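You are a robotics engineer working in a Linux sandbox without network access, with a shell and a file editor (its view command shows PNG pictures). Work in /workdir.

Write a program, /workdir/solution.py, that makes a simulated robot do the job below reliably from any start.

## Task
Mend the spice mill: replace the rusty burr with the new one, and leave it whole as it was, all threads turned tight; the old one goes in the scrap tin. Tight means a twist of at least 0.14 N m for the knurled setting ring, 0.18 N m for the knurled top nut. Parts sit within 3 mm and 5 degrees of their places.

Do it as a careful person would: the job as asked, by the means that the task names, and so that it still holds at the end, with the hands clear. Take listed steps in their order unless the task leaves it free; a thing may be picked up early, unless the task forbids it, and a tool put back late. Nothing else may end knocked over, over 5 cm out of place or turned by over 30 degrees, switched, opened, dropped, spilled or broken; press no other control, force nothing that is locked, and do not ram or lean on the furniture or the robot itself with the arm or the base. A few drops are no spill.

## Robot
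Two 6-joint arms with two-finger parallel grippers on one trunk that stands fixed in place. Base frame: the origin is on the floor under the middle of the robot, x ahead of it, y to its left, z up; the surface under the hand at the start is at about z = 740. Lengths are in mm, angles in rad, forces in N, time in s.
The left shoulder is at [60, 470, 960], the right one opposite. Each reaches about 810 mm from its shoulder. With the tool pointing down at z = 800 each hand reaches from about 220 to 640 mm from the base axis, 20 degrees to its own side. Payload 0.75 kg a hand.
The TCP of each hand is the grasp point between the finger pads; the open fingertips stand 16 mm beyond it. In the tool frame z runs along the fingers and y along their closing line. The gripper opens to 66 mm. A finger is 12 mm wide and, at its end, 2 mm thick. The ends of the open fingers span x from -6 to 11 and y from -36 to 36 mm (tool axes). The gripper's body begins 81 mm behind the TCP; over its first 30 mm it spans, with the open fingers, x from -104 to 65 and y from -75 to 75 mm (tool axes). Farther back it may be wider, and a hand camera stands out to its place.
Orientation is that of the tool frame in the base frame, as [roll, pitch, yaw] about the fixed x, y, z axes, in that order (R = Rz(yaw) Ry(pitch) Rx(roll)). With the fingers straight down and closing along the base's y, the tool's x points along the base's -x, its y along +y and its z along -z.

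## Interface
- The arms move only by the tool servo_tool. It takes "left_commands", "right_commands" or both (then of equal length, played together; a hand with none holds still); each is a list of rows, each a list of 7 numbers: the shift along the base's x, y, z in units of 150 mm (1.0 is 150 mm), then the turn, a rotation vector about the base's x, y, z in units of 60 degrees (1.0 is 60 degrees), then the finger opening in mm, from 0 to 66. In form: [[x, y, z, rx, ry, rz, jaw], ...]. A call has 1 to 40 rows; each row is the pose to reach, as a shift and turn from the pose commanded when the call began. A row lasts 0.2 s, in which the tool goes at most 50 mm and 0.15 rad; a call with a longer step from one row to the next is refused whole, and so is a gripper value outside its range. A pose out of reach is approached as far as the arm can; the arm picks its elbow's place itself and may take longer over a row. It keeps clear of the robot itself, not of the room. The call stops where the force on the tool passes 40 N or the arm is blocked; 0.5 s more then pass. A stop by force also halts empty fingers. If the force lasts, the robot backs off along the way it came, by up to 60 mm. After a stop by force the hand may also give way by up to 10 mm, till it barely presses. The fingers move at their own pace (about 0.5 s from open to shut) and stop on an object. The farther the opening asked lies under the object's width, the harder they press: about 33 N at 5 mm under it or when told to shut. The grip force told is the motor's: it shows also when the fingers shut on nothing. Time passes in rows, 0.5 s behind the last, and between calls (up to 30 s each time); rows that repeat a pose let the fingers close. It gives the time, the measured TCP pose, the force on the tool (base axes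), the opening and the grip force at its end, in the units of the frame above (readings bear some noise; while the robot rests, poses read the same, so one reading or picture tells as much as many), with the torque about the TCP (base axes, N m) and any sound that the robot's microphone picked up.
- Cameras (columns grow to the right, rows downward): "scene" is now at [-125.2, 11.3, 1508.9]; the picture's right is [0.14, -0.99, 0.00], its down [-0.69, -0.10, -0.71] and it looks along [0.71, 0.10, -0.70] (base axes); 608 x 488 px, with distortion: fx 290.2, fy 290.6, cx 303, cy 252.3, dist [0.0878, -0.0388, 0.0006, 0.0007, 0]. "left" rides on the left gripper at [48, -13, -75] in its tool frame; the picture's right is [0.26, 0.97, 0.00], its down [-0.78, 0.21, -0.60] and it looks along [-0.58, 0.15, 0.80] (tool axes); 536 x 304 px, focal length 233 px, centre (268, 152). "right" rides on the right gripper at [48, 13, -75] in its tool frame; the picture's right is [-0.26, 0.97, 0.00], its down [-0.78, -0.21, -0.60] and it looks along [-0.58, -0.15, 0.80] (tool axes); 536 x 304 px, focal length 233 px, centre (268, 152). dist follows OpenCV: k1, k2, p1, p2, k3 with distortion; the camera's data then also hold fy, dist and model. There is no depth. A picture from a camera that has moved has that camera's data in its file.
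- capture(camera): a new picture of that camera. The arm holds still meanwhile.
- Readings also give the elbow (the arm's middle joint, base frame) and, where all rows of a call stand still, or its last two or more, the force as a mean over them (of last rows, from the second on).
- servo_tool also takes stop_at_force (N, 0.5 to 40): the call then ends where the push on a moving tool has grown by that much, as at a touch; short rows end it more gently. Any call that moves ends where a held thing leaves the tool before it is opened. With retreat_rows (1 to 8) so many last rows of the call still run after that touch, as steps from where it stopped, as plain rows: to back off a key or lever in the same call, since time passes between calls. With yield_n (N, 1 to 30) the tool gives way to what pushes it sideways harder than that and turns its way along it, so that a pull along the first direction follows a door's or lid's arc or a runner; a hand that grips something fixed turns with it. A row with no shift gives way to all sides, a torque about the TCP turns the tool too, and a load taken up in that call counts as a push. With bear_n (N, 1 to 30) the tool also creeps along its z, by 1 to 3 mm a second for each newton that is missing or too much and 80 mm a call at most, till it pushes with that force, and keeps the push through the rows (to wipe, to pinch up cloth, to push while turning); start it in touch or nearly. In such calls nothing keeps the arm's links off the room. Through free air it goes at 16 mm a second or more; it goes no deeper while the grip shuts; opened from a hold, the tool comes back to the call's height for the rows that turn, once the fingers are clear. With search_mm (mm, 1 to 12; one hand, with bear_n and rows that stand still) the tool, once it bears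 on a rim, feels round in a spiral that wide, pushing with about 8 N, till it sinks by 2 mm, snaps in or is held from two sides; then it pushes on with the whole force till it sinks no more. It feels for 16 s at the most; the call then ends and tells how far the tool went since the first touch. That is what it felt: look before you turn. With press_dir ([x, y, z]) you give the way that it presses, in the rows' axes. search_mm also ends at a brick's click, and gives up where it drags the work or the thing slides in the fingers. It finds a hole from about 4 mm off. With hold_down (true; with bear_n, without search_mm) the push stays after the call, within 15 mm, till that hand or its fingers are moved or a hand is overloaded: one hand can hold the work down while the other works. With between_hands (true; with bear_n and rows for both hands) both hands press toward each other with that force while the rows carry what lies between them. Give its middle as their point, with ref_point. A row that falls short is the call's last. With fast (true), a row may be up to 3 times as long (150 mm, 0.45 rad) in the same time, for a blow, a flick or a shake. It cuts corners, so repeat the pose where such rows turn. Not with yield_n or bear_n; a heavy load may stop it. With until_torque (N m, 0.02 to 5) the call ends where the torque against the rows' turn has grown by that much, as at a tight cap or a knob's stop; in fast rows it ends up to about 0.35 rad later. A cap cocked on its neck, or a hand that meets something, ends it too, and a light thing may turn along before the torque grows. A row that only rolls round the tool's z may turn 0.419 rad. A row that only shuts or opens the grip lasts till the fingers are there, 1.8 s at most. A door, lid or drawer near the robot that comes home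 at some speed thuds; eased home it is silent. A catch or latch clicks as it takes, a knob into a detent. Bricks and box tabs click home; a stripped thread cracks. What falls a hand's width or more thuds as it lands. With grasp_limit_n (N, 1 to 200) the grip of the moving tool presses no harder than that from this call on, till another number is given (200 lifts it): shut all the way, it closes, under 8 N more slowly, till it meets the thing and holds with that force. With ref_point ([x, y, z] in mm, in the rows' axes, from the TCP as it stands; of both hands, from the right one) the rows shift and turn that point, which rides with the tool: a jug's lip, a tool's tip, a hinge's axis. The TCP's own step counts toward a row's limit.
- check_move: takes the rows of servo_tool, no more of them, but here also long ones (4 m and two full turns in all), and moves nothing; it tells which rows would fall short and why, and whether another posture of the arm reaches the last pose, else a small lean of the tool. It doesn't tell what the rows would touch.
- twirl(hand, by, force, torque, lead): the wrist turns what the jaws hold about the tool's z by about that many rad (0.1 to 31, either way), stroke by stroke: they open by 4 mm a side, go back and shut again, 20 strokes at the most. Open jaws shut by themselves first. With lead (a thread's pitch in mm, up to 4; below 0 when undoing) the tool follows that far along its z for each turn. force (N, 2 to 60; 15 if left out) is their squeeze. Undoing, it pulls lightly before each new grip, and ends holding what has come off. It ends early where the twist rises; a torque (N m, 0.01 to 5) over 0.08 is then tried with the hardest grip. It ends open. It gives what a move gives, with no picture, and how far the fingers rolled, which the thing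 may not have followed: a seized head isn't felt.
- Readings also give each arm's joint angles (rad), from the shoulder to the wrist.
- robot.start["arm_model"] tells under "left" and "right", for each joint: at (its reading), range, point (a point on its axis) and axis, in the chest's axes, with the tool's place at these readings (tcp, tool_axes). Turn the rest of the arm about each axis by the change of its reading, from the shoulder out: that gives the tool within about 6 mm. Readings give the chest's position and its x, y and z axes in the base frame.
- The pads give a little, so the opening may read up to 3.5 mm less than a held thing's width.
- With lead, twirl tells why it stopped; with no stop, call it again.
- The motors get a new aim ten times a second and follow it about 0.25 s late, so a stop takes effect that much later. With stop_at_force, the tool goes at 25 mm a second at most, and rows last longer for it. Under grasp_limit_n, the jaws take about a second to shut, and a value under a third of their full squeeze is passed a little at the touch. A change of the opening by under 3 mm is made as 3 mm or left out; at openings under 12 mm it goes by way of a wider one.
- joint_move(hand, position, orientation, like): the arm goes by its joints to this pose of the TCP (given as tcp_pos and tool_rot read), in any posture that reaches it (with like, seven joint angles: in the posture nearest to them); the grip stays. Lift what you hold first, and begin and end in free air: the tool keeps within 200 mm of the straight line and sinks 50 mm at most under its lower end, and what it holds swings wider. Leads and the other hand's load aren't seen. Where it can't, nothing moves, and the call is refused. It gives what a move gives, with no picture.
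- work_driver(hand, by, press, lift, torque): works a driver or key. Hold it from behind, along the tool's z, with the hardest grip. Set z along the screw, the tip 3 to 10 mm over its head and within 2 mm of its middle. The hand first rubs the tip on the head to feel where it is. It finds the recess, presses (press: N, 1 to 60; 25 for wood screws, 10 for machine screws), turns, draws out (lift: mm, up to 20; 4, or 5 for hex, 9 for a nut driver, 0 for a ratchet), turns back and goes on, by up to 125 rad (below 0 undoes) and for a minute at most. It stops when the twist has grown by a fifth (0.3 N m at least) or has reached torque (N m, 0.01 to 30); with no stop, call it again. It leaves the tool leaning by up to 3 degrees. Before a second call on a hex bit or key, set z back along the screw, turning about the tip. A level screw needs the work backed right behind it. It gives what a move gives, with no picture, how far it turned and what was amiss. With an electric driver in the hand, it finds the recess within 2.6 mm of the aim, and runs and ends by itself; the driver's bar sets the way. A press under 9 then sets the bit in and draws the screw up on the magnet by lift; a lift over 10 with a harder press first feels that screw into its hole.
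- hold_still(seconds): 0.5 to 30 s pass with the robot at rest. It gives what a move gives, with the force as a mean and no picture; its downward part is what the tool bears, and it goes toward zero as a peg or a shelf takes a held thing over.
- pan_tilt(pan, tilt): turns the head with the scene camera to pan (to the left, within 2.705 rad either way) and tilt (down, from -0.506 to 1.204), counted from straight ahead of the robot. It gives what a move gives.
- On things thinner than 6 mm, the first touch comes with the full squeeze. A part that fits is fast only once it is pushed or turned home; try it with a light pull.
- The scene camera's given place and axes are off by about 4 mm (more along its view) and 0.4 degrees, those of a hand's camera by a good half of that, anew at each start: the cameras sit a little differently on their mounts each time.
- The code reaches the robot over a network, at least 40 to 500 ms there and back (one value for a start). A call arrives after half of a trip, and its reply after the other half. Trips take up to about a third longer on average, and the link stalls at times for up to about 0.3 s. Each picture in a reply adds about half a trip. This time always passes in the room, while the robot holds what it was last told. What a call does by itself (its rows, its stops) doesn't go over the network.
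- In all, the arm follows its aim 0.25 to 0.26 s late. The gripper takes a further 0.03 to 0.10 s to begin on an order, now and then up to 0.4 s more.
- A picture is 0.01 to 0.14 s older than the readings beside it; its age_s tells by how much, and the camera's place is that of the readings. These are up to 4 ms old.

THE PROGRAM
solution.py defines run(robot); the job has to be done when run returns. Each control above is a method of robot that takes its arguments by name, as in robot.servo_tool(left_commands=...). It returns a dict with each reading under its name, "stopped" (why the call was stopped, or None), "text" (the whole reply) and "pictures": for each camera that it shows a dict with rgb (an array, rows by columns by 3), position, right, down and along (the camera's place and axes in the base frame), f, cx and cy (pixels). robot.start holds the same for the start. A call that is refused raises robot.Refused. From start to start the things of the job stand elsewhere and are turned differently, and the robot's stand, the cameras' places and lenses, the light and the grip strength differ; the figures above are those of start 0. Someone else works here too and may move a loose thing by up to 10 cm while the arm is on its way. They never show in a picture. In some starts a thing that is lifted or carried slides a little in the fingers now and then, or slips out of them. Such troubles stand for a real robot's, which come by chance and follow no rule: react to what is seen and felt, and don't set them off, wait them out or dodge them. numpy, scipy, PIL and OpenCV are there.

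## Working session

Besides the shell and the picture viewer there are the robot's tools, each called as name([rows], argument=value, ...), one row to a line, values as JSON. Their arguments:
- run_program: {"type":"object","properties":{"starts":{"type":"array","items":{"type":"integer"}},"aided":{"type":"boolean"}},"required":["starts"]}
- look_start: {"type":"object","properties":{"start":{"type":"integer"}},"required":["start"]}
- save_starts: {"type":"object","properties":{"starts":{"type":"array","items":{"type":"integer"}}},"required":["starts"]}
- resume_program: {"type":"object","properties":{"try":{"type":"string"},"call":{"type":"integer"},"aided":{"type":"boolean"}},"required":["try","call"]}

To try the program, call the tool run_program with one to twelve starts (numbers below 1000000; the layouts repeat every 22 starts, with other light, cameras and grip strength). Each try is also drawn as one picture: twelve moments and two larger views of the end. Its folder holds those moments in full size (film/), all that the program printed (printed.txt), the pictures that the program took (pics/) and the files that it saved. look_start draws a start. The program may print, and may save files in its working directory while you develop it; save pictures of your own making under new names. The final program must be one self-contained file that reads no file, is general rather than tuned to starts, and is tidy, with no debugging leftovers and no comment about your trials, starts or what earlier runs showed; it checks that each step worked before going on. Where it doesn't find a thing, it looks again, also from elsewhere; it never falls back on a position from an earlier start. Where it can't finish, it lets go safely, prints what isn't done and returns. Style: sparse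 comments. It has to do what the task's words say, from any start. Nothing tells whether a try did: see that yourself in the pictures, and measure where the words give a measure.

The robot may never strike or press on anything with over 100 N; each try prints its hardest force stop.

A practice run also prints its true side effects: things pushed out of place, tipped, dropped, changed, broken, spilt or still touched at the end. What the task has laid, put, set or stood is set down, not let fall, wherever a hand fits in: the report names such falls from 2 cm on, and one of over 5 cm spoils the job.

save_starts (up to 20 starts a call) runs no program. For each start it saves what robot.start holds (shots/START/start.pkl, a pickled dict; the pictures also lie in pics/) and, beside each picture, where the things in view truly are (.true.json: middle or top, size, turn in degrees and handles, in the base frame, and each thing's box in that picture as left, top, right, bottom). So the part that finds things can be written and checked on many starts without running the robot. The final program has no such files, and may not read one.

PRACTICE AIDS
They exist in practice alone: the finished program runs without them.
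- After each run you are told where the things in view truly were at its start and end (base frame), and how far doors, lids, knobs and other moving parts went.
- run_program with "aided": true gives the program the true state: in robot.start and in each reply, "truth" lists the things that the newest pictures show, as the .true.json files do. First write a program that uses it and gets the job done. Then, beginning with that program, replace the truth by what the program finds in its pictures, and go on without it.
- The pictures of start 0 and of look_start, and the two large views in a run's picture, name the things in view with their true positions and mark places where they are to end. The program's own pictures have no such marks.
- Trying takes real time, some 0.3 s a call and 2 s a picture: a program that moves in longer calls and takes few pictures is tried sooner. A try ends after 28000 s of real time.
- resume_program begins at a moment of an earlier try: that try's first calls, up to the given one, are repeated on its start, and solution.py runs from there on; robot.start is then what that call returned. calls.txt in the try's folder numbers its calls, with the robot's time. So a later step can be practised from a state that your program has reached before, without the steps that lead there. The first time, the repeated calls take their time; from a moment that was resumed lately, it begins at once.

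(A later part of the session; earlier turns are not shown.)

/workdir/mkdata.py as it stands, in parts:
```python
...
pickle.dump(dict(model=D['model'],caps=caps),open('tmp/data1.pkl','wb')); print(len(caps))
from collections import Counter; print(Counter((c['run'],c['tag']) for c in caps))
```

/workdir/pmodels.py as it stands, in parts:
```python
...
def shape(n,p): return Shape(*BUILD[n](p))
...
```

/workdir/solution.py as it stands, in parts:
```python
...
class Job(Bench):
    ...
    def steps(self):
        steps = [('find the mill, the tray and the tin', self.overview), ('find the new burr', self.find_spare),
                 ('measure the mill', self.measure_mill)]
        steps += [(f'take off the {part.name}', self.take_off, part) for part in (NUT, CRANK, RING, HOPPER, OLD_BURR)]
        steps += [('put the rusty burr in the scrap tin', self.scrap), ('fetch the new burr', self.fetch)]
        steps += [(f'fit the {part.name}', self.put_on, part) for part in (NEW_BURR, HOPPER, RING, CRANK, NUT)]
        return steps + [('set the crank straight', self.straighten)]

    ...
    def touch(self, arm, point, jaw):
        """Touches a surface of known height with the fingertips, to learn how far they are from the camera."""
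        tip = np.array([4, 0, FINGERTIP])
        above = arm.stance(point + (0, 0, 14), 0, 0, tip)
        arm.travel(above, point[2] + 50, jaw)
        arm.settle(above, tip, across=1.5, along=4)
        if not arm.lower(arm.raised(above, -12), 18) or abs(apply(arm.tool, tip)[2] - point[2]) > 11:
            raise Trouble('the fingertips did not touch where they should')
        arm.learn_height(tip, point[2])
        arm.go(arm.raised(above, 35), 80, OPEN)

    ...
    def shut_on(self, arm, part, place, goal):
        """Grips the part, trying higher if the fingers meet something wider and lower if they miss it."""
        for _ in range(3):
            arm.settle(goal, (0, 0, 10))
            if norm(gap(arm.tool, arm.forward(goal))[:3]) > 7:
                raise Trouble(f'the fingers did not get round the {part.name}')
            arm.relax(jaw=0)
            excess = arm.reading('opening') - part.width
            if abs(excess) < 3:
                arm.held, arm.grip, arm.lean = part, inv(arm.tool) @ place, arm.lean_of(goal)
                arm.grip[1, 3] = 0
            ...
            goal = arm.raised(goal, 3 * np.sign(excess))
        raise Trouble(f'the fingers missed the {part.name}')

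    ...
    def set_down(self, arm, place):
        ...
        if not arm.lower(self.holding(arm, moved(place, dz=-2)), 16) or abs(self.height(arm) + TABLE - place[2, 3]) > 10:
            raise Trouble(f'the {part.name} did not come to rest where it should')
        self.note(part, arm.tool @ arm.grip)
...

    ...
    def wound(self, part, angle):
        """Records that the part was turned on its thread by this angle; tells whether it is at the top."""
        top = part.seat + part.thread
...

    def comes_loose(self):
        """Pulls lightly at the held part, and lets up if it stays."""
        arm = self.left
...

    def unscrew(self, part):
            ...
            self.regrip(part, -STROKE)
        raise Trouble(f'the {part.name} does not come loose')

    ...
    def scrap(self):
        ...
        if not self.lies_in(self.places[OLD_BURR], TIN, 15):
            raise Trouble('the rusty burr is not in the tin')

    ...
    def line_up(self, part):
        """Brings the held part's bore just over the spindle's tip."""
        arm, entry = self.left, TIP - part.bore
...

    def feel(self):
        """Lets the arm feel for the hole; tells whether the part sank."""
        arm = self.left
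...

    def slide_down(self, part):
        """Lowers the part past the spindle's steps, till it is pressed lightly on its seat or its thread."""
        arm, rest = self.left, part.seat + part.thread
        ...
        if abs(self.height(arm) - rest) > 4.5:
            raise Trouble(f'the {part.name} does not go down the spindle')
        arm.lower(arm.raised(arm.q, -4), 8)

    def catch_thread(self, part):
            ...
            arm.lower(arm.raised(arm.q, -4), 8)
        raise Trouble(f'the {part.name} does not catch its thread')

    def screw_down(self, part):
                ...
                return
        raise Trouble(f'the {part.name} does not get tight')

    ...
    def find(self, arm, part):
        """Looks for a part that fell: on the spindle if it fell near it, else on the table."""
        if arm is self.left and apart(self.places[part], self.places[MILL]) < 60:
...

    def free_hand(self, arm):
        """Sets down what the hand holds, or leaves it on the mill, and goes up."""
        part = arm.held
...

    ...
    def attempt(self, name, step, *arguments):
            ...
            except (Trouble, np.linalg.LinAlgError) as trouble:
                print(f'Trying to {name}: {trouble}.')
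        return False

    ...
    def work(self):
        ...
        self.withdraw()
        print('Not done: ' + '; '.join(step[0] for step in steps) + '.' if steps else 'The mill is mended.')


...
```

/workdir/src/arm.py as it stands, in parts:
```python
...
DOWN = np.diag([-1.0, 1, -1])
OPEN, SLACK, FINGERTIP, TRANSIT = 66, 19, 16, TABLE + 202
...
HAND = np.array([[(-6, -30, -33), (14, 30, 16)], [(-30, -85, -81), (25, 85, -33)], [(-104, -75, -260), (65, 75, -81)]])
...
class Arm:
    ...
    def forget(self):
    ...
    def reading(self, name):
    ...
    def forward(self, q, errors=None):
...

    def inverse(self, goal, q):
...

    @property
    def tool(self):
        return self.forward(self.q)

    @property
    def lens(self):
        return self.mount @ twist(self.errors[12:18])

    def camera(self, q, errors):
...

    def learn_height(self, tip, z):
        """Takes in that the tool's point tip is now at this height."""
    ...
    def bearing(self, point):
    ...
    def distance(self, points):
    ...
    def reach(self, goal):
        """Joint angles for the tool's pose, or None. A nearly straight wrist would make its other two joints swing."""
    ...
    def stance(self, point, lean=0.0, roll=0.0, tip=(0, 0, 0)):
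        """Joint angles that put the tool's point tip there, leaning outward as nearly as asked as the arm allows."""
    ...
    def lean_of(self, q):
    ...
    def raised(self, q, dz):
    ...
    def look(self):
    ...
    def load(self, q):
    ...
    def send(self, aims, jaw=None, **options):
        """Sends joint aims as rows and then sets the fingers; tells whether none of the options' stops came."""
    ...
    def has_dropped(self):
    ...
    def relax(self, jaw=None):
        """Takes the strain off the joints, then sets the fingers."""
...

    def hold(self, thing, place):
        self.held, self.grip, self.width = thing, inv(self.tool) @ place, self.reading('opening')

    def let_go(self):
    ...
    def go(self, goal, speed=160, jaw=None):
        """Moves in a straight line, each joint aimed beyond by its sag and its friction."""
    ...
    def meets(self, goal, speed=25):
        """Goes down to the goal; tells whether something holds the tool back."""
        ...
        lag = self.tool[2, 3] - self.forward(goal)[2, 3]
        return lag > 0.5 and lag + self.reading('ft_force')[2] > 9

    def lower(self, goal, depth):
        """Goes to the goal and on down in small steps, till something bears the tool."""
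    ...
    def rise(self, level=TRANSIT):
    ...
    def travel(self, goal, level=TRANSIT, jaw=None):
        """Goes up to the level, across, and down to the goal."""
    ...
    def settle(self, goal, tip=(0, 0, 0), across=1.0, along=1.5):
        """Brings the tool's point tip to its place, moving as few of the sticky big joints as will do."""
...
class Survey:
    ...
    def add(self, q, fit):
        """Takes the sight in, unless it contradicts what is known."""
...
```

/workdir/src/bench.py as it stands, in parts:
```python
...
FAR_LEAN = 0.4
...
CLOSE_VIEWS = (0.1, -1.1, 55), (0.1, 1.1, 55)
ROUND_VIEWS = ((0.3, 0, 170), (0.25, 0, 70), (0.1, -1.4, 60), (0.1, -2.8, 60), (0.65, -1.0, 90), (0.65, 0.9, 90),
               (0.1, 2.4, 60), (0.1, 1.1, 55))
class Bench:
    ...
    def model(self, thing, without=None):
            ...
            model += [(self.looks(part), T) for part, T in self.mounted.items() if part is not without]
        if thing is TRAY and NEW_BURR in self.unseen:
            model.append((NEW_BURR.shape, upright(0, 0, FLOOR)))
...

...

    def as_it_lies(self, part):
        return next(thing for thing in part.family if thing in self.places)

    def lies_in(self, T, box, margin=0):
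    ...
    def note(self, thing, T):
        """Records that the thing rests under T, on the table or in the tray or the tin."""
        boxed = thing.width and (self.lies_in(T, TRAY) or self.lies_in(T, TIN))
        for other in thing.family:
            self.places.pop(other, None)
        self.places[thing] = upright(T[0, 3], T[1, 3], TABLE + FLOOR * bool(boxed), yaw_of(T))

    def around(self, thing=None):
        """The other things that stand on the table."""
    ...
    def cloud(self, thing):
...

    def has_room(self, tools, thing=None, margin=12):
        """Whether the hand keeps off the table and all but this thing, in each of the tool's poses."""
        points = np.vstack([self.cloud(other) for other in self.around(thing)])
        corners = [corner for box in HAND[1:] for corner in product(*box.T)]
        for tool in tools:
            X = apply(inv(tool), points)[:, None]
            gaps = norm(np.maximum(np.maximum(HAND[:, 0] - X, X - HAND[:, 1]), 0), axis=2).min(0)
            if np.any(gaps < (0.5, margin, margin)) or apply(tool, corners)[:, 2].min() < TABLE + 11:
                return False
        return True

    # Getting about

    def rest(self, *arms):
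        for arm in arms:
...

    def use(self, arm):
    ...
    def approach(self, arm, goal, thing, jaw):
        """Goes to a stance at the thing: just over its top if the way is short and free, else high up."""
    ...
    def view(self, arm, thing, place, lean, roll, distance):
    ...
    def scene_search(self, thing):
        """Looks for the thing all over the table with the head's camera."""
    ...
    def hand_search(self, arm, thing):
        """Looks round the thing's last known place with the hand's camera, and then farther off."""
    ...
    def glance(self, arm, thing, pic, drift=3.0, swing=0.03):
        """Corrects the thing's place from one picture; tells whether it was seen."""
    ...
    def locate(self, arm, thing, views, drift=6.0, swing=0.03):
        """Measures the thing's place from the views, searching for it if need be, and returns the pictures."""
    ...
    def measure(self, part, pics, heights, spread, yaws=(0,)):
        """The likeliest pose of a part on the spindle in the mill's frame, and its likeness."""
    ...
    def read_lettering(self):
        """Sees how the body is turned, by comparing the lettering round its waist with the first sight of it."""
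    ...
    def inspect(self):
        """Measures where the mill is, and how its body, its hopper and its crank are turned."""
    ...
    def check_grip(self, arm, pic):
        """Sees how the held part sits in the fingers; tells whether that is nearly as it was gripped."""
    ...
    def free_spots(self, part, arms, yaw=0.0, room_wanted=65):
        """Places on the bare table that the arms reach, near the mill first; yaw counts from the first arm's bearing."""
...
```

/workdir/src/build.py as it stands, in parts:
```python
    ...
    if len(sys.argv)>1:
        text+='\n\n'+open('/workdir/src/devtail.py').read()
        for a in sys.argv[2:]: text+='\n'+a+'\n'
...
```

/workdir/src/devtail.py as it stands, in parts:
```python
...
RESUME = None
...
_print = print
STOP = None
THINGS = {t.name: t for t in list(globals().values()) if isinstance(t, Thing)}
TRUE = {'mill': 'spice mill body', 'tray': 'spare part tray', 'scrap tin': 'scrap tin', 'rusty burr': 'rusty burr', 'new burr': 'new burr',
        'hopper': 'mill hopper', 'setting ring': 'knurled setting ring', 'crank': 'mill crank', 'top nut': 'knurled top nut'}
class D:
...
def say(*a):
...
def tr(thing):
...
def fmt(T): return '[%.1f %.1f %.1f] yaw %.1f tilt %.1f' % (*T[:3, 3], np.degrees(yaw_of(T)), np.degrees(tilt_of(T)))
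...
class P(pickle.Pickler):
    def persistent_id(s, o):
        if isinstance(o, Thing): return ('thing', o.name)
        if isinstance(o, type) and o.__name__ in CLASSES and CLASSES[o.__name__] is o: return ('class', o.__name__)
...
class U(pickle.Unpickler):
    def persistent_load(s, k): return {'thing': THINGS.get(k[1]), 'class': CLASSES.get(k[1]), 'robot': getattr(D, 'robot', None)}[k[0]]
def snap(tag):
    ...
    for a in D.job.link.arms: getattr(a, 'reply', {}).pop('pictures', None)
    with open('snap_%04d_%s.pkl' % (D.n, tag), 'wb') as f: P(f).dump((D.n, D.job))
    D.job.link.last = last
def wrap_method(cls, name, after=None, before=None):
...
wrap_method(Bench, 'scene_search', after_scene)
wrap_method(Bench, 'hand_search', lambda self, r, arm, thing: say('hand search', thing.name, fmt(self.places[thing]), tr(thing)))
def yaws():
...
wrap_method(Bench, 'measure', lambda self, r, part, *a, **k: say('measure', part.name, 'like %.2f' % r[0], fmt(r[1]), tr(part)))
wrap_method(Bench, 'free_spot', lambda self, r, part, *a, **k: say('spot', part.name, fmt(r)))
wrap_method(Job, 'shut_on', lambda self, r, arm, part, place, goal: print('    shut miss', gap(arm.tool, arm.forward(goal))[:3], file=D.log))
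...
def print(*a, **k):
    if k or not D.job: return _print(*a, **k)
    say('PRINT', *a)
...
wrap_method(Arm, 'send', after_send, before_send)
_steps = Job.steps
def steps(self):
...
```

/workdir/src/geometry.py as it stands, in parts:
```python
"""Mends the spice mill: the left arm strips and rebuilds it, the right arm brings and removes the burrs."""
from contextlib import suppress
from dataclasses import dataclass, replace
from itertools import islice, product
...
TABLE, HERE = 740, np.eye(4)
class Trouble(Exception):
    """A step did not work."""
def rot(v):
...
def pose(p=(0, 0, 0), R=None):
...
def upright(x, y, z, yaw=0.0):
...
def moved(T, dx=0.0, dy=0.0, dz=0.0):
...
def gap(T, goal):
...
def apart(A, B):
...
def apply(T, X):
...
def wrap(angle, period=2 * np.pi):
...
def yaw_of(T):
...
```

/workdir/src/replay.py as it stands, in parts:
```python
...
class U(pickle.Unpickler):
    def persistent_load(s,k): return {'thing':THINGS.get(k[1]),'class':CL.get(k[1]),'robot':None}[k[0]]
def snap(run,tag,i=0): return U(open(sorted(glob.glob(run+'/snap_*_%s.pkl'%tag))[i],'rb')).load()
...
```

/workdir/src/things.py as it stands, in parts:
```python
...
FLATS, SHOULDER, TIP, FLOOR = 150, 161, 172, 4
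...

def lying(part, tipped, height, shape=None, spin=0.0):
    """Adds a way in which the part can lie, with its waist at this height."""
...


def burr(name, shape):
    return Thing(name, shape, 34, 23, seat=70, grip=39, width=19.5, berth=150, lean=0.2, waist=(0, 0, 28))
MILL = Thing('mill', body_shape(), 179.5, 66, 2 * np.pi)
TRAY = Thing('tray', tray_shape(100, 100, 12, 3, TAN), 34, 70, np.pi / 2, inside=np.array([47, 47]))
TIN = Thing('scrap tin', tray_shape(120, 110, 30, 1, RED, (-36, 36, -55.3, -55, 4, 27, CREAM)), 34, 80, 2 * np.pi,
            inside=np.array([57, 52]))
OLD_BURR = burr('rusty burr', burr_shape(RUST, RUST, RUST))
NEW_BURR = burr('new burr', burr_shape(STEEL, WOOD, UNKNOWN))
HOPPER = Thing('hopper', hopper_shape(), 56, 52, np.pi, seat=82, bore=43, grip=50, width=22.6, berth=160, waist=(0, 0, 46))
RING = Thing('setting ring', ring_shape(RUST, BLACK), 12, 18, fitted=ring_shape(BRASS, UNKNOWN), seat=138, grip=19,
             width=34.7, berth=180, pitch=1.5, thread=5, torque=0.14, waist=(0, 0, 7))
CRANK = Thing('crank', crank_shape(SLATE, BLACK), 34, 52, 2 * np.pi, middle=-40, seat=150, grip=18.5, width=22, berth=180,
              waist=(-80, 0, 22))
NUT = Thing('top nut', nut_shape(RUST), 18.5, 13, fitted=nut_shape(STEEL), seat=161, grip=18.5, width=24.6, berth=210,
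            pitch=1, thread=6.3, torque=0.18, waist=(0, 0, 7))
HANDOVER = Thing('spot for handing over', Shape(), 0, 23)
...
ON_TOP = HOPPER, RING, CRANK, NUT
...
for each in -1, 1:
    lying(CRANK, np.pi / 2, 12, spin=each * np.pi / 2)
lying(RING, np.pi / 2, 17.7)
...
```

```bash
cd /workdir/src; python - <<'E'
def sub(f, a, b, n=1):
    t=open(f).read(); assert t.count(a)>=1, (f,a); open(f,'w').write(t.replace(a,b) if n==0 else t.replace(a,b,n))
sub('geometry.py','from contextlib import suppress\n','from collections import Counter\nfrom contextlib import suppress\n')
sub('bench.py','''        if thing is TRAY and NEW_BURR in self.unseen:''','''        if thing is TRAY and not self.as_it_lies(NEW_BURR):''')
sub('bench.py','''    @property
    def unseen(self):
        return [NEW_BURR] * (not any(thing in self.places for thing in NEW_BURR.family))

    def as_it_lies(self, part):
        return next(thing for thing in part.family if thing in self.places)
''','''    def as_it_lies(self, part):
        return next((thing for thing in part.family if thing in self.places), None)
''')
sub('bench.py','''        for other in thing.family:
            self.places.pop(other, None)
        self.places[thing] =''','''        self.places.pop(self.as_it_lies(thing), None)
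        self.places[thing] =''')
t=open('bench.py').read()
a=t.index('    def has_room'); b=t.index('    # Getting about')
t=t[:a]+'''    def has_room(self, tools, thing=None, margin=12):
        """Whether the hand keeps off the table and the things in each of the tool's poses; the fingers may meet this one."""
        clouds = {other: self.cloud(other) for other in self.around()}
        points = np.vstack(list(clouds.values()))
        needs = np.vstack([np.tile((other is not thing, margin, margin), (len(X), 1)) for other, X in clouds.items()])
        corners = [corner for box in HAND[1:] for corner in product(*box.T)]
        for tool in tools:
            X = apply(inv(tool), points)[:, None]
            gaps = norm(np.maximum(np.maximum(HAND[:, 0] - X, X - HAND[:, 1]), 0), axis=2)
            if np.any(gaps < needs) or apply(tool, corners)[:, 2].min() < TABLE + 11:
                return False
        return True

'''+t[b:]
open('bench.py','w').write(t)
t=open('things.py').read()
a=t.index('def lying'); b=t.index('def burr(name')
t=t[:a]+'''def lying(part, tipped, height, shape=None, waist=None, spin=0.0):
    """Adds a way in which the part can lie, with its waist at this height."""
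    at = pose((0, 0, height), rot((0, tipped, 0)) @ rot((0, 0, spin))) @ pose(-np.array(waist or part.waist))
    part.family.append(replace(part, shape=shape or part.shape, height=apply(at, part.shape.corners)[:, 2].max(),
                               radius=part.radius - part.middle, period=2 * np.pi * (tipped < np.pi), middle=0, grip=45,
                               waist=(0, 0, height), tipped=tipped, at=at))


'''+t[b:]
t=t.replace('waist=(-80, 0, 22))','waist=(0, 0, 6))').replace('lying(CRANK, np.pi / 2, 12, spin','lying(CRANK, np.pi / 2, 12, waist=(-80, 0, 22), spin')
open('things.py','w').write(t)
E
cat > job.py <<'E'
from bench import *

STROKE, TIGHT, ATTEMPTS = 2.7, 0.27, 8
PINCH, BACK_OFF = np.array([4, 0, 11]), pose((0, 0, -55))


class Job(Bench):
    def __init__(self, robot):
        super().__init__(robot)
        self.done, self.lost, self.refits = set(), [], Counter()

    def steps(self):
        """Each step, as a method with its arguments, and what it is for."""
        return {(self.overview,): 'find the mill and the tin',
                (self.find_spare,): 'find the new burr',
                (self.measure_mill,): 'measure the mill',
                **{(self.take_off, part): f'take off the {part.name}' for part in (*ON_TOP[::-1], OLD_BURR)},
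                (self.scrap,): 'put the rusty burr in the scrap tin',
                (self.fetch,): 'fetch the new burr',
                **{(self.put_on, part): f'fit the {part.name}' for part in (NEW_BURR, *ON_TOP)},
                (self.straighten,): 'set the crank straight'}

    def overview(self):
        self.scene_search(MILL)
        self.scene_search(TIN)

    def find_spare(self):
        arm = self.right
        arm.forget()
        self.places.pop(self.as_it_lies(NEW_BURR), None)
        self.scene_search(TRAY)
        self.locate(arm, TRAY, ROUND_VIEWS, swing=0.15)
        self.note(NEW_BURR, self.places[TRAY])
        self.locate(arm, NEW_BURR, CLOSE_VIEWS)
        self.touch(arm, self.places[NEW_BURR][:3, 3], OPEN)

    def measure_mill(self):
        arm = self.use(self.left)
        arm.forget()
        self.locate(arm, MILL, ROUND_VIEWS, swing=1.1)
        self.places[HANDOVER] = next(self.free_spots(OLD_BURR, self.link.arms))
        self.touch(arm, self.on_mill(MILL.height)[:3, 3], 0)
        self.locate(arm, MILL, CLOSE_VIEWS, drift=3)
        self.read_lettering()

    def touch(self, arm, point, jaw):
        """Touches a surface of known height with the fingertips, to learn how far they are from the camera."""
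        tip = np.array([4, 0, FINGERTIP])
        above = arm.stance(point + (0, 0, 14), 0, 0, tip)
        arm.travel(above, point[2] + 50, jaw)
        arm.settle(above, tip, across=1.5, along=4)
        if not arm.lower(arm.raised(above, -12), 18) or abs(apply(arm.tool, tip)[2] - point[2]) > 11:
            raise Trouble('the fingertips did not touch where they should')
        arm.learn_height(tip, point[2])
        arm.go(arm.raised(above, 35), 80, OPEN)

    # Gripping and letting go

    def rolls_for(self, arm, part, *places):
        """The wrist's rolls for gripping a part at the first place and holding it at the others, best first."""
        if not part.period:
            return [STROKE * bool(part.pitch), 1.4, 0, -1.4, -STROKE]
        rolls = [[wrap(yaw_of(T) + flip - arm.bearing(T[:3, 3])) for T in places] for flip in (0, np.pi)]
        return [first for first, *_ in sorted(rolls, key=lambda some: np.abs(some).max())]

    def gripping(self, arm, part, place, roll, lean=None):
        pads = (1 if part.pitch else 2.5, 0, 10)
        return arm.stance(apply(place, (0, 0, part.grip - 10)), part.lean if lean is None else lean, roll, pads)

    def holding(self, arm, place, roll=None):
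        """The stance that holds the part upright at the place, turned like it unless it is round or a roll is given."""
        mouth, held = (0, 0, arm.held.bore), arm.tool @ arm.grip
        if roll is None:
            turn = yaw_of(place) - arm.bearing(place[:3, 3]) - yaw_of(held) + arm.bearing(held[:3, 3])
            roll = wrap(arm.q[5] + turn * bool(arm.held.period))
        return arm.stance(apply(place, mouth), arm.lean, roll, apply(arm.grip, mouth))

    def shut_on(self, arm, part, place, goal):
        """Grips the part, trying higher if the fingers meet something wider and lower if they miss it."""
        arm.go(goal, 30)
        for _ in range(3):
            arm.settle(goal, (0, 0, 10))
            if norm(gap(arm.tool, arm.forward(goal))[:3]) > 7:
                raise Trouble(f'the fingers did not get round the {part.name}')
            if part not in self.mounted and part.grip < FINGERTIP + 5:  # a low part is taken with the tips on the table
                touched = arm.lower(arm.raised(goal, -3), 11)
                floor = apply(arm.tool, (4, 0, FINGERTIP))[2] - place[2, 3]
                if not touched or floor > 7:
                    raise Trouble(f'the fingertips did not meet the table at the {part.name}')
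                place = moved(place, dz=floor)
            arm.relax(jaw=0)
            excess = arm.reading('opening') - part.width
            if abs(excess) < 3:
                return arm.hold(part, place, arm.lean_of(goal))
            arm.relax(part.width + SLACK)
            goal = arm.raised(goal, 3 * np.sign(excess))
        raise Trouble(f'the fingers missed the {part.name}')

    def grasp(self, arm, part, place, roll, lean=None):
        goal = self.gripping(arm, part, place, roll, lean)
        self.approach(arm, arm.raised(goal, 6), part, part.width + SLACK)
        self.shut_on(arm, part, place, goal)

    def handy(self, arm, part, lean):
        """The roll with which the arm can take the part as it stands, or None."""
        for roll in self.rolls_for(arm, part, self.places[part], self.places[MILL]) if part in self.places else ():
            with suppress(Trouble):
                goal = self.gripping(arm, part, self.places[part], roll, lean)
                if arm.lean_of(goal) < 2.5 * lean + 0.03 and self.has_room([arm.forward(goal)], part):
                    return roll

    def pick(self, arm, part, lean):
        for _ in range(5):
            if self.handy(arm, part, lean) is None:
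                self.shift(self.as_it_lies(part), arm)
                continue
            roll = self.handy(arm, part, lean)
            self.locate(self.use(arm), part, ((0.1, roll, 200), (0.1, roll, 45)), drift=8, swing=0.08)
            roll = self.handy(arm, part, lean)
            if roll is not None:
                self.grasp(arm, part, self.places[part], roll, lean)
                return arm.rise()
        raise Trouble(f'the {part.name} lies badly')

    def set_down(self, arm, place):
        part = arm.held
        arm.travel(self.holding(arm, moved(place, dz=22)))
        self.check_grip(arm, arm.look())
        if not arm.lower(self.holding(arm, moved(place, dz=-2)), 16) or abs(self.height(arm) + TABLE - place[2, 3]) > 10:
            raise Trouble(f'the {part.name} did not come to rest where it should')
        self.note(part, arm.tool @ arm.grip)
        arm.let_go()
        self.locate(arm, part, ((arm.lean, arm.q[5], 45),), drift=3, swing=0.05)

    def lay_aside(self, arm):
        part, T = arm.held, arm.tool @ arm.grip
        arms = [arm]
        if part in (OLD_BURR, NEW_BURR):
            self.places.pop(HANDOVER, None)
            arms = self.link.arms
        spots = self.free_spots(part, arms, yaw_of(T) - arm.bearing(T[:3, 3]))
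        self.set_down(arm, next(spot for spot in spots if self.has_room([arm.forward(self.holding(arm, spot))], margin=20)))

    # Parts that lie badly

    def pinches(self, arm, thing, point, yaws):
        """The ways to pinch at the point with a level closing line, as yaw, pitch and the tool's pose."""
        for yaw, pitch in product(yaws, np.linspace(-0.9, 0.9, 19)):
            tool = upright(*point, yaw) @ pose(R=rot((0, pitch, 0)) @ DOWN) @ pose(-PINCH)
            way = [tool] + [moved(tool @ BACK_OFF, dz=dz) for dz in (0, 50, 100, 150)]
            if self.has_room(way, thing) and all(arm.reach(T) is not None for T in way[:2]):
                yield yaw, pitch, tool

    def plan_shift(self, arm, thing, arms):
        """The tool's poses for taking the part and for putting it down in the open, tipped toward upright if it can be."""
        place, plans = self.places[thing], []
        turns = np.arange(0, 6, np.pi if 0 < thing.tipped < np.pi else np.pi / 6)
        takes = list(self.pinches(arm, thing, apply(place, thing.waist), yaw_of(place) + turns))
        for spot in islice(self.free_spots(thing, arms, room_wanted=120), 4 * bool(takes)):
            puts = list(self.pinches(arm, thing, apply(spot, (0, 0, 12)), yaw_of(spot) + np.array([0.5, -0.5]) * np.pi))
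            for (yaw, first, take), (_, last, put), member in product(takes, puts, thing.family):
                tipped = abs(wrap(np.copysign(thing.tipped, np.cos(yaw - yaw_of(place))) + last - first))
                miss = abs(tipped - member.tipped)
                if miss < (0.15 if member.tipped else 0.55):
                    plans.append((5 * member.tipped + 3 * miss + abs(first) + abs(last) - len(puts) / 20, take, put))
        if not plans:
            raise Trouble(f'the hand cannot get at the {thing.name}')
        return min(plans, key=lambda plan: plan[0])[1:]

    def shift(self, thing, taker):
        """Moves a part to where the taker can get at it, and turns it toward upright."""
        waist = apply(self.places[thing], thing.waist)
        arm = min(self.link.arms, key=lambda arm: arm.distance(waist) + 120 * (arm is not taker))
        self.rest(*self.link.arms)
        take, put = self.plan_shift(arm, thing, [arm, taker])
        arm.travel(arm.reach(take @ BACK_OFF), jaw=thing.width + SLACK + 4)
        self.glance(arm, thing, arm.look(), drift=5)
        take = moved(take, *(apply(self.places[thing], thing.waist) - waist))
        goal = arm.inverse(take, arm.q)
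        arm.go(goal, 40)
        arm.settle(goal, PINCH)
        arm.relax(jaw=0)
        if arm.reading('opening') > 12:
            arm.hold(thing, self.places[thing], None)
        else:
            arm.relax(thing.width + SLACK)
        arm.go(arm.inverse(take @ BACK_OFF, arm.q), 80)
        if arm.held:
            goal = arm.raised(arm.reach(put), 32)
            arm.travel(goal)
            arm.lower(goal, 50)
            self.note(thing, arm.tool @ pose(PINCH))
            arm.let_go()
            arm.go(arm.inverse(arm.tool @ BACK_OFF, arm.q), 80)
        self.hand_search(arm, thing)

    # Taking the mill apart

    def on_mill(self, height):
        return moved(self.places[MILL], dz=height)

    def height(self, arm):
        return (arm.tool @ arm.grip)[2, 3] - TABLE

    def grasp_on_mill(self, part, roll):
        self.grasp(self.left, part, self.places[MILL] @ self.mounted[part], roll)

    def regrip(self, part, roll):
        """Lets go, rolls back clear of the mill, sees whether that has slid, and grips again."""
        arm = self.left
        arm.let_go()
        arm.go(arm.raised(arm.q, 12), 60)
        arm.roll(roll)
        self.glance(arm, MILL, arm.look())
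        place = self.places[MILL] @ self.mounted[part]
        self.shut_on(arm, part, place, self.gripping(arm, part, place, roll))

    def wound(self, part, angle):
        """Records that the part was turned on its thread by this angle; tells whether it is at the top."""
        top = part.seat + part.thread
        height = np.clip(self.mounted[part][2, 3] + part.pitch * angle / 2 / np.pi, part.seat, top)
        self.mounted[part] = upright(0, 0, height)
        return height == top

    def comes_loose(self):
        """Pulls lightly at the held part, and lets up if it stays."""
        arm = self.left
        z = arm.tool[2, 3]
        for pull in 7, 11:
            arm.go(arm.raised(arm.q, z + pull - arm.tool[2, 3]), 20)
            if arm.tool[2, 3] > z + 4:
                return True
            if arm.reading('ft_force')[2] < -6:
                break
        arm.relax()
        return False

    def unscrew(self, part):
        self.grasp_on_mill(part, -STROKE)
        for _ in range(16):
            self.left.roll(STROKE)
            if self.wound(part, 2 * STROKE) and self.comes_loose():
                return
            self.regrip(part, -STROKE)
        raise Trouble(f'the {part.name} does not come loose')

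    def lift_off(self):
        arm = self.left
        arm.go(self.holding(arm, self.on_mill(TIP - arm.held.bore + 10), arm.q[5]), 70)
        del self.mounted[arm.held]
        arm.rise()

    def take_off(self, lowest):
        """Takes the part off the mill, after whatever is above it."""
        for part in [part for part in reversed(self.mounted) if part.seat >= lowest.seat]:
            self.done.discard((self.put_on, part))
            self.inspect()
            if part.pitch:
                self.unscrew(part)
            else:
                self.grasp_on_mill(part, self.rolls_for(self.left, part, self.places[MILL] @ self.mounted[part])[0])
            self.lift_off()
            self.lay_aside(self.left)

    # The burrs

    def is_scrapped(self):
        return self.lies_in(self.places[self.as_it_lies(OLD_BURR)], TIN, 10)

    def scrap(self):
        arm = self.right
        self.scene_search(TIN)
        self.locate(arm, TIN, ((FAR_LEAN, 0, 190), (FAR_LEAN, 0, 90)), drift=10, swing=0.15)
        if not self.is_scrapped():
            self.pick(arm, OLD_BURR, arm.lean_of(self.gripping(arm, OLD_BURR, self.places[TIN], 0, FAR_LEAN)))
            self.set_down(arm, moved(self.places[TIN], dz=FLOOR))
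            self.locate(arm, TIN, ((FAR_LEAN, 0, 90),), drift=4, swing=0.05)
        if not self.is_scrapped():
            raise Trouble('the rusty burr is not in the tin')

    def fetch(self):
        if self.handy(self.left, NEW_BURR, NEW_BURR.lean) is None or self.lies_in(self.places[NEW_BURR], TRAY):
            self.locate(self.use(self.right), TRAY, ((0.25, 0, 170),), drift=6, swing=0.05)
            self.pick(self.right, NEW_BURR, FAR_LEAN)
            self.lay_aside(self.right)
        self.inspect()

    # Putting the mill together

    def over_spindle(self, height):
        return self.holding(self.left, self.on_mill(height), STROKE if self.left.held.pitch else None)

    def line_up(self, part):
        """Brings the held part's bore just over the spindle's tip."""
        arm, entry = self.left, TIP - part.bore
        arm.travel(self.over_spindle(entry + 30))
        pic = arm.look()
        if not self.check_grip(arm, pic):
            raise Trouble(f'the {part.name} has slid in the fingers')
        if not self.glance(arm, MILL, pic, drift=2, swing=0.004):
            self.locate(arm, MILL, CLOSE_VIEWS, drift=3)
            arm.travel(self.over_spindle(entry + 30))
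        arm.go(self.over_spindle(entry + 6), 60)
        arm.settle(self.over_spindle(entry + 6), apply(arm.grip, (0, 0, part.bore)), across=0.8, along=2.5)

    def feel(self):
        """Lets the arm feel for the hole; tells whether the part sank."""
        arm, before = self.left, self.height(self.left)
        arm.send([arm.aim] * 3, bear_n=6, search_mm=4, press_dir=[0, 0, -1])
        return self.height(arm) < before - 1.5

    def slide_down(self, part):
        """Lowers the part past the spindle's steps, till it is pressed lightly on its seat or its thread."""
        arm, rest = self.left, part.seat + part.thread
        self.mounted[part] = upright(0, 0, rest)
        past = [step - part.bore - 7 for step in (TIP, SHOULDER, FLATS) if step - part.bore - 7 > rest]
        for height in past + [rest - 3, rest - 6, rest - 9, rest - 9]:
            if height < self.height(arm) and arm.meets(self.over_spindle(height), 20 if height > 100 else 40):
                if self.height(arm) < rest + 2:
                    return
                if not self.feel():
                    break
        if abs(self.height(arm) - rest) > 4.5:
            raise Trouble(f'the {part.name} does not go down the spindle')
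        arm.lower(arm.raised(arm.q, -4), 8)

    def catch_thread(self, part):
        arm = self.left
        for _ in range(2):
            arm.roll(-STROKE, 0.3)
            if not self.comes_loose():
                return self.wound(part, -2 * STROKE)
            arm.roll(STROKE)
            arm.lower(self.over_spindle(part.seat + part.thread), 8)
            self.feel()
            arm.lower(arm.raised(arm.q, -4), 8)
        raise Trouble(f'the {part.name} does not catch its thread')

    def tighten(self, part, friction):
        """Turns on in small steps till the twist is well over what is asked, but not so far that the mill spins."""
        arm, twists = self.left, np.zeros(1)
        while len(twists) < 12 and twists[-2:].mean() < TIGHT and sum(twists > 0.11) < 5:
            arm.roll(arm.aim[5] - 0.11)
            twists = np.r_[twists, arm.reading('torque')[2] - friction]
        return np.sort(twists)[-2:].mean() > part.torque + 0.03

    def screw_down(self, part):
        arm, free, stopped = self.left, [], False
        for _ in range(24):
            if arm.q[5] < -1.5:
                self.regrip(part, STROKE)
            before = arm.q[5]
            tight = stopped and self.tighten(part, np.clip(np.mean(free or [0.07]), 0.04, 0.1))
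            stopped = not stopped and not arm.roll(-STROKE, 0.3, until_torque=0.1)
            self.wound(part, arm.q[5] - before)
            if tight and self.mounted[part][2, 3] > part.seat + 2.5:
                raise Trouble(f'the {part.name} jams on its thread')
            if tight:
                self.mounted[part] = upright(0, 0, part.seat)
                return
            if before - arm.q[5] > 2 and not stopped:
                free.append(float(arm.reading('torque')[2]))
        raise Trouble(f'the {part.name} does not get tight')

    def refit(self, part, fault):
        """Has the part fitted again, though not over and over."""
        self.refits[part] += 1
        if self.refits[part] < 3:
            self.done.discard((self.put_on, part))
            raise Trouble(f'the {part.name} {fault}')
        print(f'The {part.name} {fault}.')

    def put_on(self, part):
        arm = self.left
        self.take_off(part)
        self.pick(arm, part, part.lean)
        self.line_up(part)
        self.slide_down(part)
        if part.pitch:
            self.catch_thread(part)
            self.screw_down(part)
        arm.let_go()
        pics = self.inspect()
        if part in (HOPPER, RING, NUT):
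            likeness, T = self.measure(part, pics, (part.seat, part.seat + 7), (0.5, 0.5, 4, 0.02, 0.02, 0.05))
            if likeness < 0.3 or T[2, 3] > part.seat + 5.5:
                self.refit(part, 'does not seem to be seated')
        if part in (HOPPER, RING) and abs(yaw_of(self.mounted[HOPPER])) > 0.07:
            self.refit(HOPPER, 'seems to be turned')

    def straighten(self):
        """The nut drags the crank round by its play: eases the nut, sets the crank right and tightens the nut again."""
        arm, aim = self.left, 0.0
        for _ in range(3):
            self.inspect()
            turn = yaw_of(self.mounted[CRANK])
            if abs(turn) < 0.06 and self.mounted[NUT][2, 3] == NUT.seat:
                return
            aim = np.clip(aim - 0.3 * turn, -0.07, 0.07)
            self.grasp_on_mill(NUT, 0)
            self.wound(NUT, 1.4)
            arm.roll(1.4)
            arm.let_go()
            knob = self.on_mill(CRANK.seat) @ upright(0, 0, 0, aim) @ pose((-80, 0, 24))
            goal = arm.stance(knob[:3, 3], 0, self.rolls_for(arm, CRANK, knob)[0], (2.5, 0, 10))
            arm.travel(goal, jaw=56)
            arm.settle(goal, (0, 0, 10))
            arm.relax(jaw=0)
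            arm.relax(jaw=56)
            self.grasp_on_mill(NUT, STROKE)
            self.screw_down(NUT)
            arm.let_go()
        raise Trouble('the crank stays askew')

    # When a step fails

    def find(self, arm, part):
        """Looks for a part that fell: on the spindle if it fell near it, else on the table."""
        thing = self.as_it_lies(part)
        if arm is self.left and apart(self.places[thing], self.places[MILL]) < 60:
            pics = [self.view(arm, MILL, self.places[MILL], *view) for view in CLOSE_VIEWS]
            heights = [h for h in (FLATS - part.bore, SHOULDER - part.bore) if h > part.seat + part.thread]
            likeness, T = self.measure(part, pics, heights + [part.seat + part.thread], (0.5, 0.5, 4, 0.05, 0.05, 0.1))
            if likeness > 0.4:
                self.mounted[part] = upright(0, 0, T[2, 3], yaw_of(T))
                return
        self.hand_search(arm, thing)

    def free_hand(self, arm):
        """Sets down what the hand holds, or leaves it on the mill, and goes up."""
        part = arm.held
        if part and (arm.has_dropped() or arm.lean is None):
            if not arm.has_dropped():
                arm.lower(arm.q, 250)
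            self.mounted.pop(part, None)
            self.note(part, arm.tool @ arm.grip)
            self.lost.append((arm, part.family[0]))
        elif part and (part not in self.mounted or self.comes_loose()):
            if part in self.mounted:
                self.lift_off()
            self.lay_aside(arm)
        arm.let_go()
        arm.rise()

    def recover(self):
        for arm in self.link.arms:
            self.free_hand(arm)
        while self.lost:
            self.find(*self.lost[-1])
            self.lost.pop()

    def attempt(self, step, name, after_failure):
        try:
            if after_failure:
                self.recover()
            step[0](*step[1:])
        except Exception as trouble:
            print(f'Trying to {name}: {trouble}.')
            return False
        self.done.add(step)
        return True

    def withdraw(self):
        for arm in self.link.arms:
            with suppress(Exception):
                self.free_hand(arm)
            with suppress(Exception):
                if arm.held and not arm.has_dropped():
                    arm.lower(arm.q, 250)
                arm.let_go()
                self.rest(arm)

    def work(self):
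        steps, failures, worked = self.steps(), Counter(), True
        while (left := [step for step in steps if step not in self.done]) and failures[left[0]] < ATTEMPTS:
            worked = self.attempt(left[0], steps[left[0]], not worked)
            failures[left[0]] += not worked
        self.withdraw()
        print('Not done: ' + '; '.join(steps[step] for step in left) + '.' if left else 'The mill is mended.')


def run(robot):
    Job(robot).work()
E
python - <<'E'
def sub(f, a, b, n=1):
    t=open(f).read(); assert t.count(a)>=1, (f,a); open(f,'w').write(t.replace(a,b) if n==0 else t.replace(a,b,n))
sub('/workdir/src/arm.py','''    def hold(self, thing, place):
        self.held, self.grip, self.width = thing, inv(self.tool) @ place, self.reading('opening')
''','''    def hold(self, thing, place, lean):
        self.held, self.grip, self.width, self.lean = thing, inv(self.tool) @ place, self.reading('opening'), lean
        self.grip[1, 3] = 0
''')
sub('/workdir/src/job.py','''            tight = stopped and self.tighten(part, np.clip(np.mean(free or [0.07]), 0.04, 0.1))
            stopped = not stopped and not arm.roll(-STROKE, 0.3, until_torque=0.1)
''','''            if stopped:
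                stopped, tight = False, self.tighten(part, np.clip(np.mean(free or [0.07]), 0.04, 0.1))
            elif arm.roll(-STROKE, 0.3, until_torque=0.1):
                free.append(float(arm.reading('torque')[2]))
            else:
                stopped = True
''')
sub('/workdir/src/job.py','''            if before - arm.q[5] > 2 and not stopped:
                free.append(float(arm.reading('torque')[2]))
''','')
sub('/workdir/src/job.py','arm, free, stopped = self.left, [], False','arm, free, stopped, tight = self.left, [], False, False')
# devtail
f='/workdir/src/devtail.py'
sub(f,"THINGS = {t.name: t for t in list(globals().values()) if isinstance(t, Thing)}","THINGS = {t.name: t for t in list(globals().values()) if isinstance(t, Thing)}\ndef nm(t): return t.name + '*' * t.family.index(t)")
sub(f,"return ('thing', o.name)","return ('thing', o.name, o.family.index(o))")
sub(f,"def persistent_load(s, k): return {'thing': THINGS.get(k[1]),","def persistent_load(s, k): return {'thing': k[0] == 'thing' and THINGS[k[1]].family[k[2]],")
sub(f,"""    with open('snap_%04d_%s.pkl' % (D.n, tag), 'wb') as f: P(f).dump((D.n, D.job))
""","""    done, D.job.done = D.job.done, [i for i, s in enumerate(D.job.steps()) if s in D.job.done]
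    with open('snap_%04d_%s.pkl' % (D.n, tag), 'wb') as f: P(f).dump((D.n, D.job))
    D.job.done = done
""")
sub(f,"say('hand search', thing.name, fmt(self.places[thing]), tr(thing))","say('hand search', nm(self.as_it_lies(thing)), fmt(self.places[self.as_it_lies(thing)]), tr(thing))")
sub(f,"wrap_method(Bench, 'free_spot', lambda self, r, part, *a, **k: say('spot', part.name, fmt(r)))","""wrap_method(Job, 'set_down', None, lambda self, arm, place: say('spot', arm.held.name, fmt(place)))
wrap_method(Bench, 'inspect', lambda self, r: say('inspected', fmt(self.places[MILL]), ' '.join('%s %.1f' % (p.name, np.degrees(yaw_of(T))) for p, T in self.mounted.items() if p.period), 'match %.2f' % D.match, tr(MILL), yaws()))
class CV:
    def __getattr__(s, k): return getattr(_cv2, k)
    def minMaxLoc(s, m): r = _cv2.minMaxLoc(m); D.match = r[1]; return r
_cv2, cv2 = cv2, CV()
wrap_method(Bench, 'recognise', lambda self, r, arm, thing, place: say('recognise', r, nm(self.as_it_lies(thing)), tr(thing)))
wrap_method(Job, 'plan_shift', lambda self, r, arm, thing, arms: say('FOUND shift', arm.side, nm(thing), 'take', r[0][:3, 3].round(), r[0][:3, 2], 'put', r[1][:3, 3].round(), r[1][:3, 2]))""")
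sub(f,"if k or not D.job: return _print(*a, **k)","if k or not D.job: return _print(*a, **k)")
t=open(f).read()
a=t.index('_steps = Job.steps')
t=t[:a]+'''_attempt = Job.attempt
def attempt(self, step, name, after_failure):
    D.step = i = list(self.steps()).index(step)
    if STOP is not None and i >= STOP: raise SystemExit
    if D.refail: after_failure, D.refail = True, False
    if not after_failure: snap('step%02d' % i)
    say('== step', i, name, 'wall %.0f' % (time.time() - D.t0))
    return _attempt(self, step, name, after_failure)
Job.attempt = attempt
def run(robot):
    D.robot, D.log, D.out, D.refail = robot, open('log.txt', 'w'), open('out.txt', 'w'), False
    try:
        if RESUME:
            D.n, D.job = U(open(RESUME, 'rb')).load(); D.step = int(RESUME[-6:-4]); D.refail = 'fail' in RESUME
            D.job.done = {s for i, s in enumerate(D.job.steps()) if i in D.job.done}
        else:
            D.job = Job(robot)
        D.job.work()
    except SystemExit:
        pass
    except Exception:
        traceback.print_exc(file=D.out); say('ERROR', traceback.format_exc().strip().split('\\n')[-1])
    say('end, wall %.0f' % (time.time() - D.t0))
    pickle.dump(D.fits, open('fits.pkl', 'wb')); pickle.dump(D.moves, open('moves.pkl', 'wb'))
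'''
open(f,'w').write(t)
sub('/workdir/src/replay.py',"{'thing':THINGS.get(k[1]),","{'thing':k[0]=='thing' and THINGS[k[1]].family[k[2] if len(k)>2 else 0],")
E
cat _smoke.py; grep -n "each" things.py; python build.py dev
```

```text
import pickle,sys,os,importlib.util
os.makedirs('/workdir/tmp/smoke',exist_ok=True); os.chdir('/workdir/tmp/smoke')
spec=importlib.util.spec_from_file_location('solution','/workdir/solution.py'); m=importlib.util.module_from_spec(spec); spec.loader.exec_module(m)
class R:
    class Refused(Exception): pass
    start=pickle.load(open('/workdir/shots/1/start.pkl','rb'))
    def servo_tool(s,**k): return dict(s.start,stopped=None,text='')
    joint_move=capture=pan_tilt=hold_still=servo_tool
m.run(R())
78:    family: list = None     # the same part in each way that it can lie, upright first
110:for each in MILL, TRAY, TIN, HANDOVER, OLD_BURR, NEW_BURR, *ON_TOP:
111:    each.family, each.at = [each], HERE
112:for each in OLD_BURR, NEW_BURR:
113:    lying(each, 1.967, 11.6)
114:for each in -1, 1:
115:    lying(CRANK, np.pi / 2, 12, waist=(-80, 0, 22), spin=each * np.pi / 2)
1720 lines
```

save_starts(starts=[100,101,102,103,104,105,106,107,108,109,110,111,112,113,114,115,116,117,118,119])

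```text
shots/100: start.pkl, pics/000_scene.true.json, pics/000_right.true.json, pics/000_left.true.json
shots/101: start.pkl, pics/000_scene.true.json, pics/000_right.true.json, pics/000_left.true.json
shots/102: start.pkl, pics/000_scene.true.json, pics/000_right.true.json, pics/000_left.true.json
shots/103: start.pkl, pics/000_scene.true.json, pics/000_right.true.json, pics/000_left.true.json
shots/104: start.pkl, pics/000_scene.true.json, pics/000_right.true.json, pics/000_left.true.json
shots/105: start.pkl, pics/000_scene.true.json, pics/000_right.true.json, pics/000_left.true.json
shots/106: start.pkl, pics/000_scene.true.json, pics/000_right.true.json, pics/000_left.true.json
shots/107: start.pkl, pics/000_scene.true.json, pics/000_right.true.json, pics/000_left.true.json
shots/108: start.pkl, pics/000_scene.true.json, pics/000_right.true.json, pics/000_left.true.json
shots/109: start.pkl, pics/000_scene.true.json, pics/000_right.true.json, pics/000_left.true.json
shots/110: start.pkl, pics/000_scene.true.json, pics/000_right.true.json, pics/000_left.true.json
shots/111: start.pkl, pics/000_scene.true.json, pics/000_right.true.json, pics/000_left.true.json
shots/112: start.pkl, pics/000_scene.true.json, pics/000_right.true.json, pics/000_left.true.json
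shots/113: start.pkl, pics/000_scene.true.json, pics/000_right.true.json, pics/000_left.true.json
shots/114: start.pkl, pics/000_scene.true.json, pics/000_right.true.json, pics/000_left.true.json
shots/115: start.pkl, pics/000_scene.true.json, pics/000_right.true.json, pics/000_left.true.json
shots/116: start.pkl, pics/000_scene.true.json, pics/000_right.true.json, pics/000_left.true.json
shots/117: start.pkl, pics/000_scene.true.json, pics/000_right.true.json, pics/000_left.true.json
shots/118: start.pkl, pics/000_scene.true.json, pics/000_right.true.json, pics/000_left.true.json
shots/119: start.pkl, pics/000_scene.true.json, pics/000_right.true.json, pics/000_left.true.json
```

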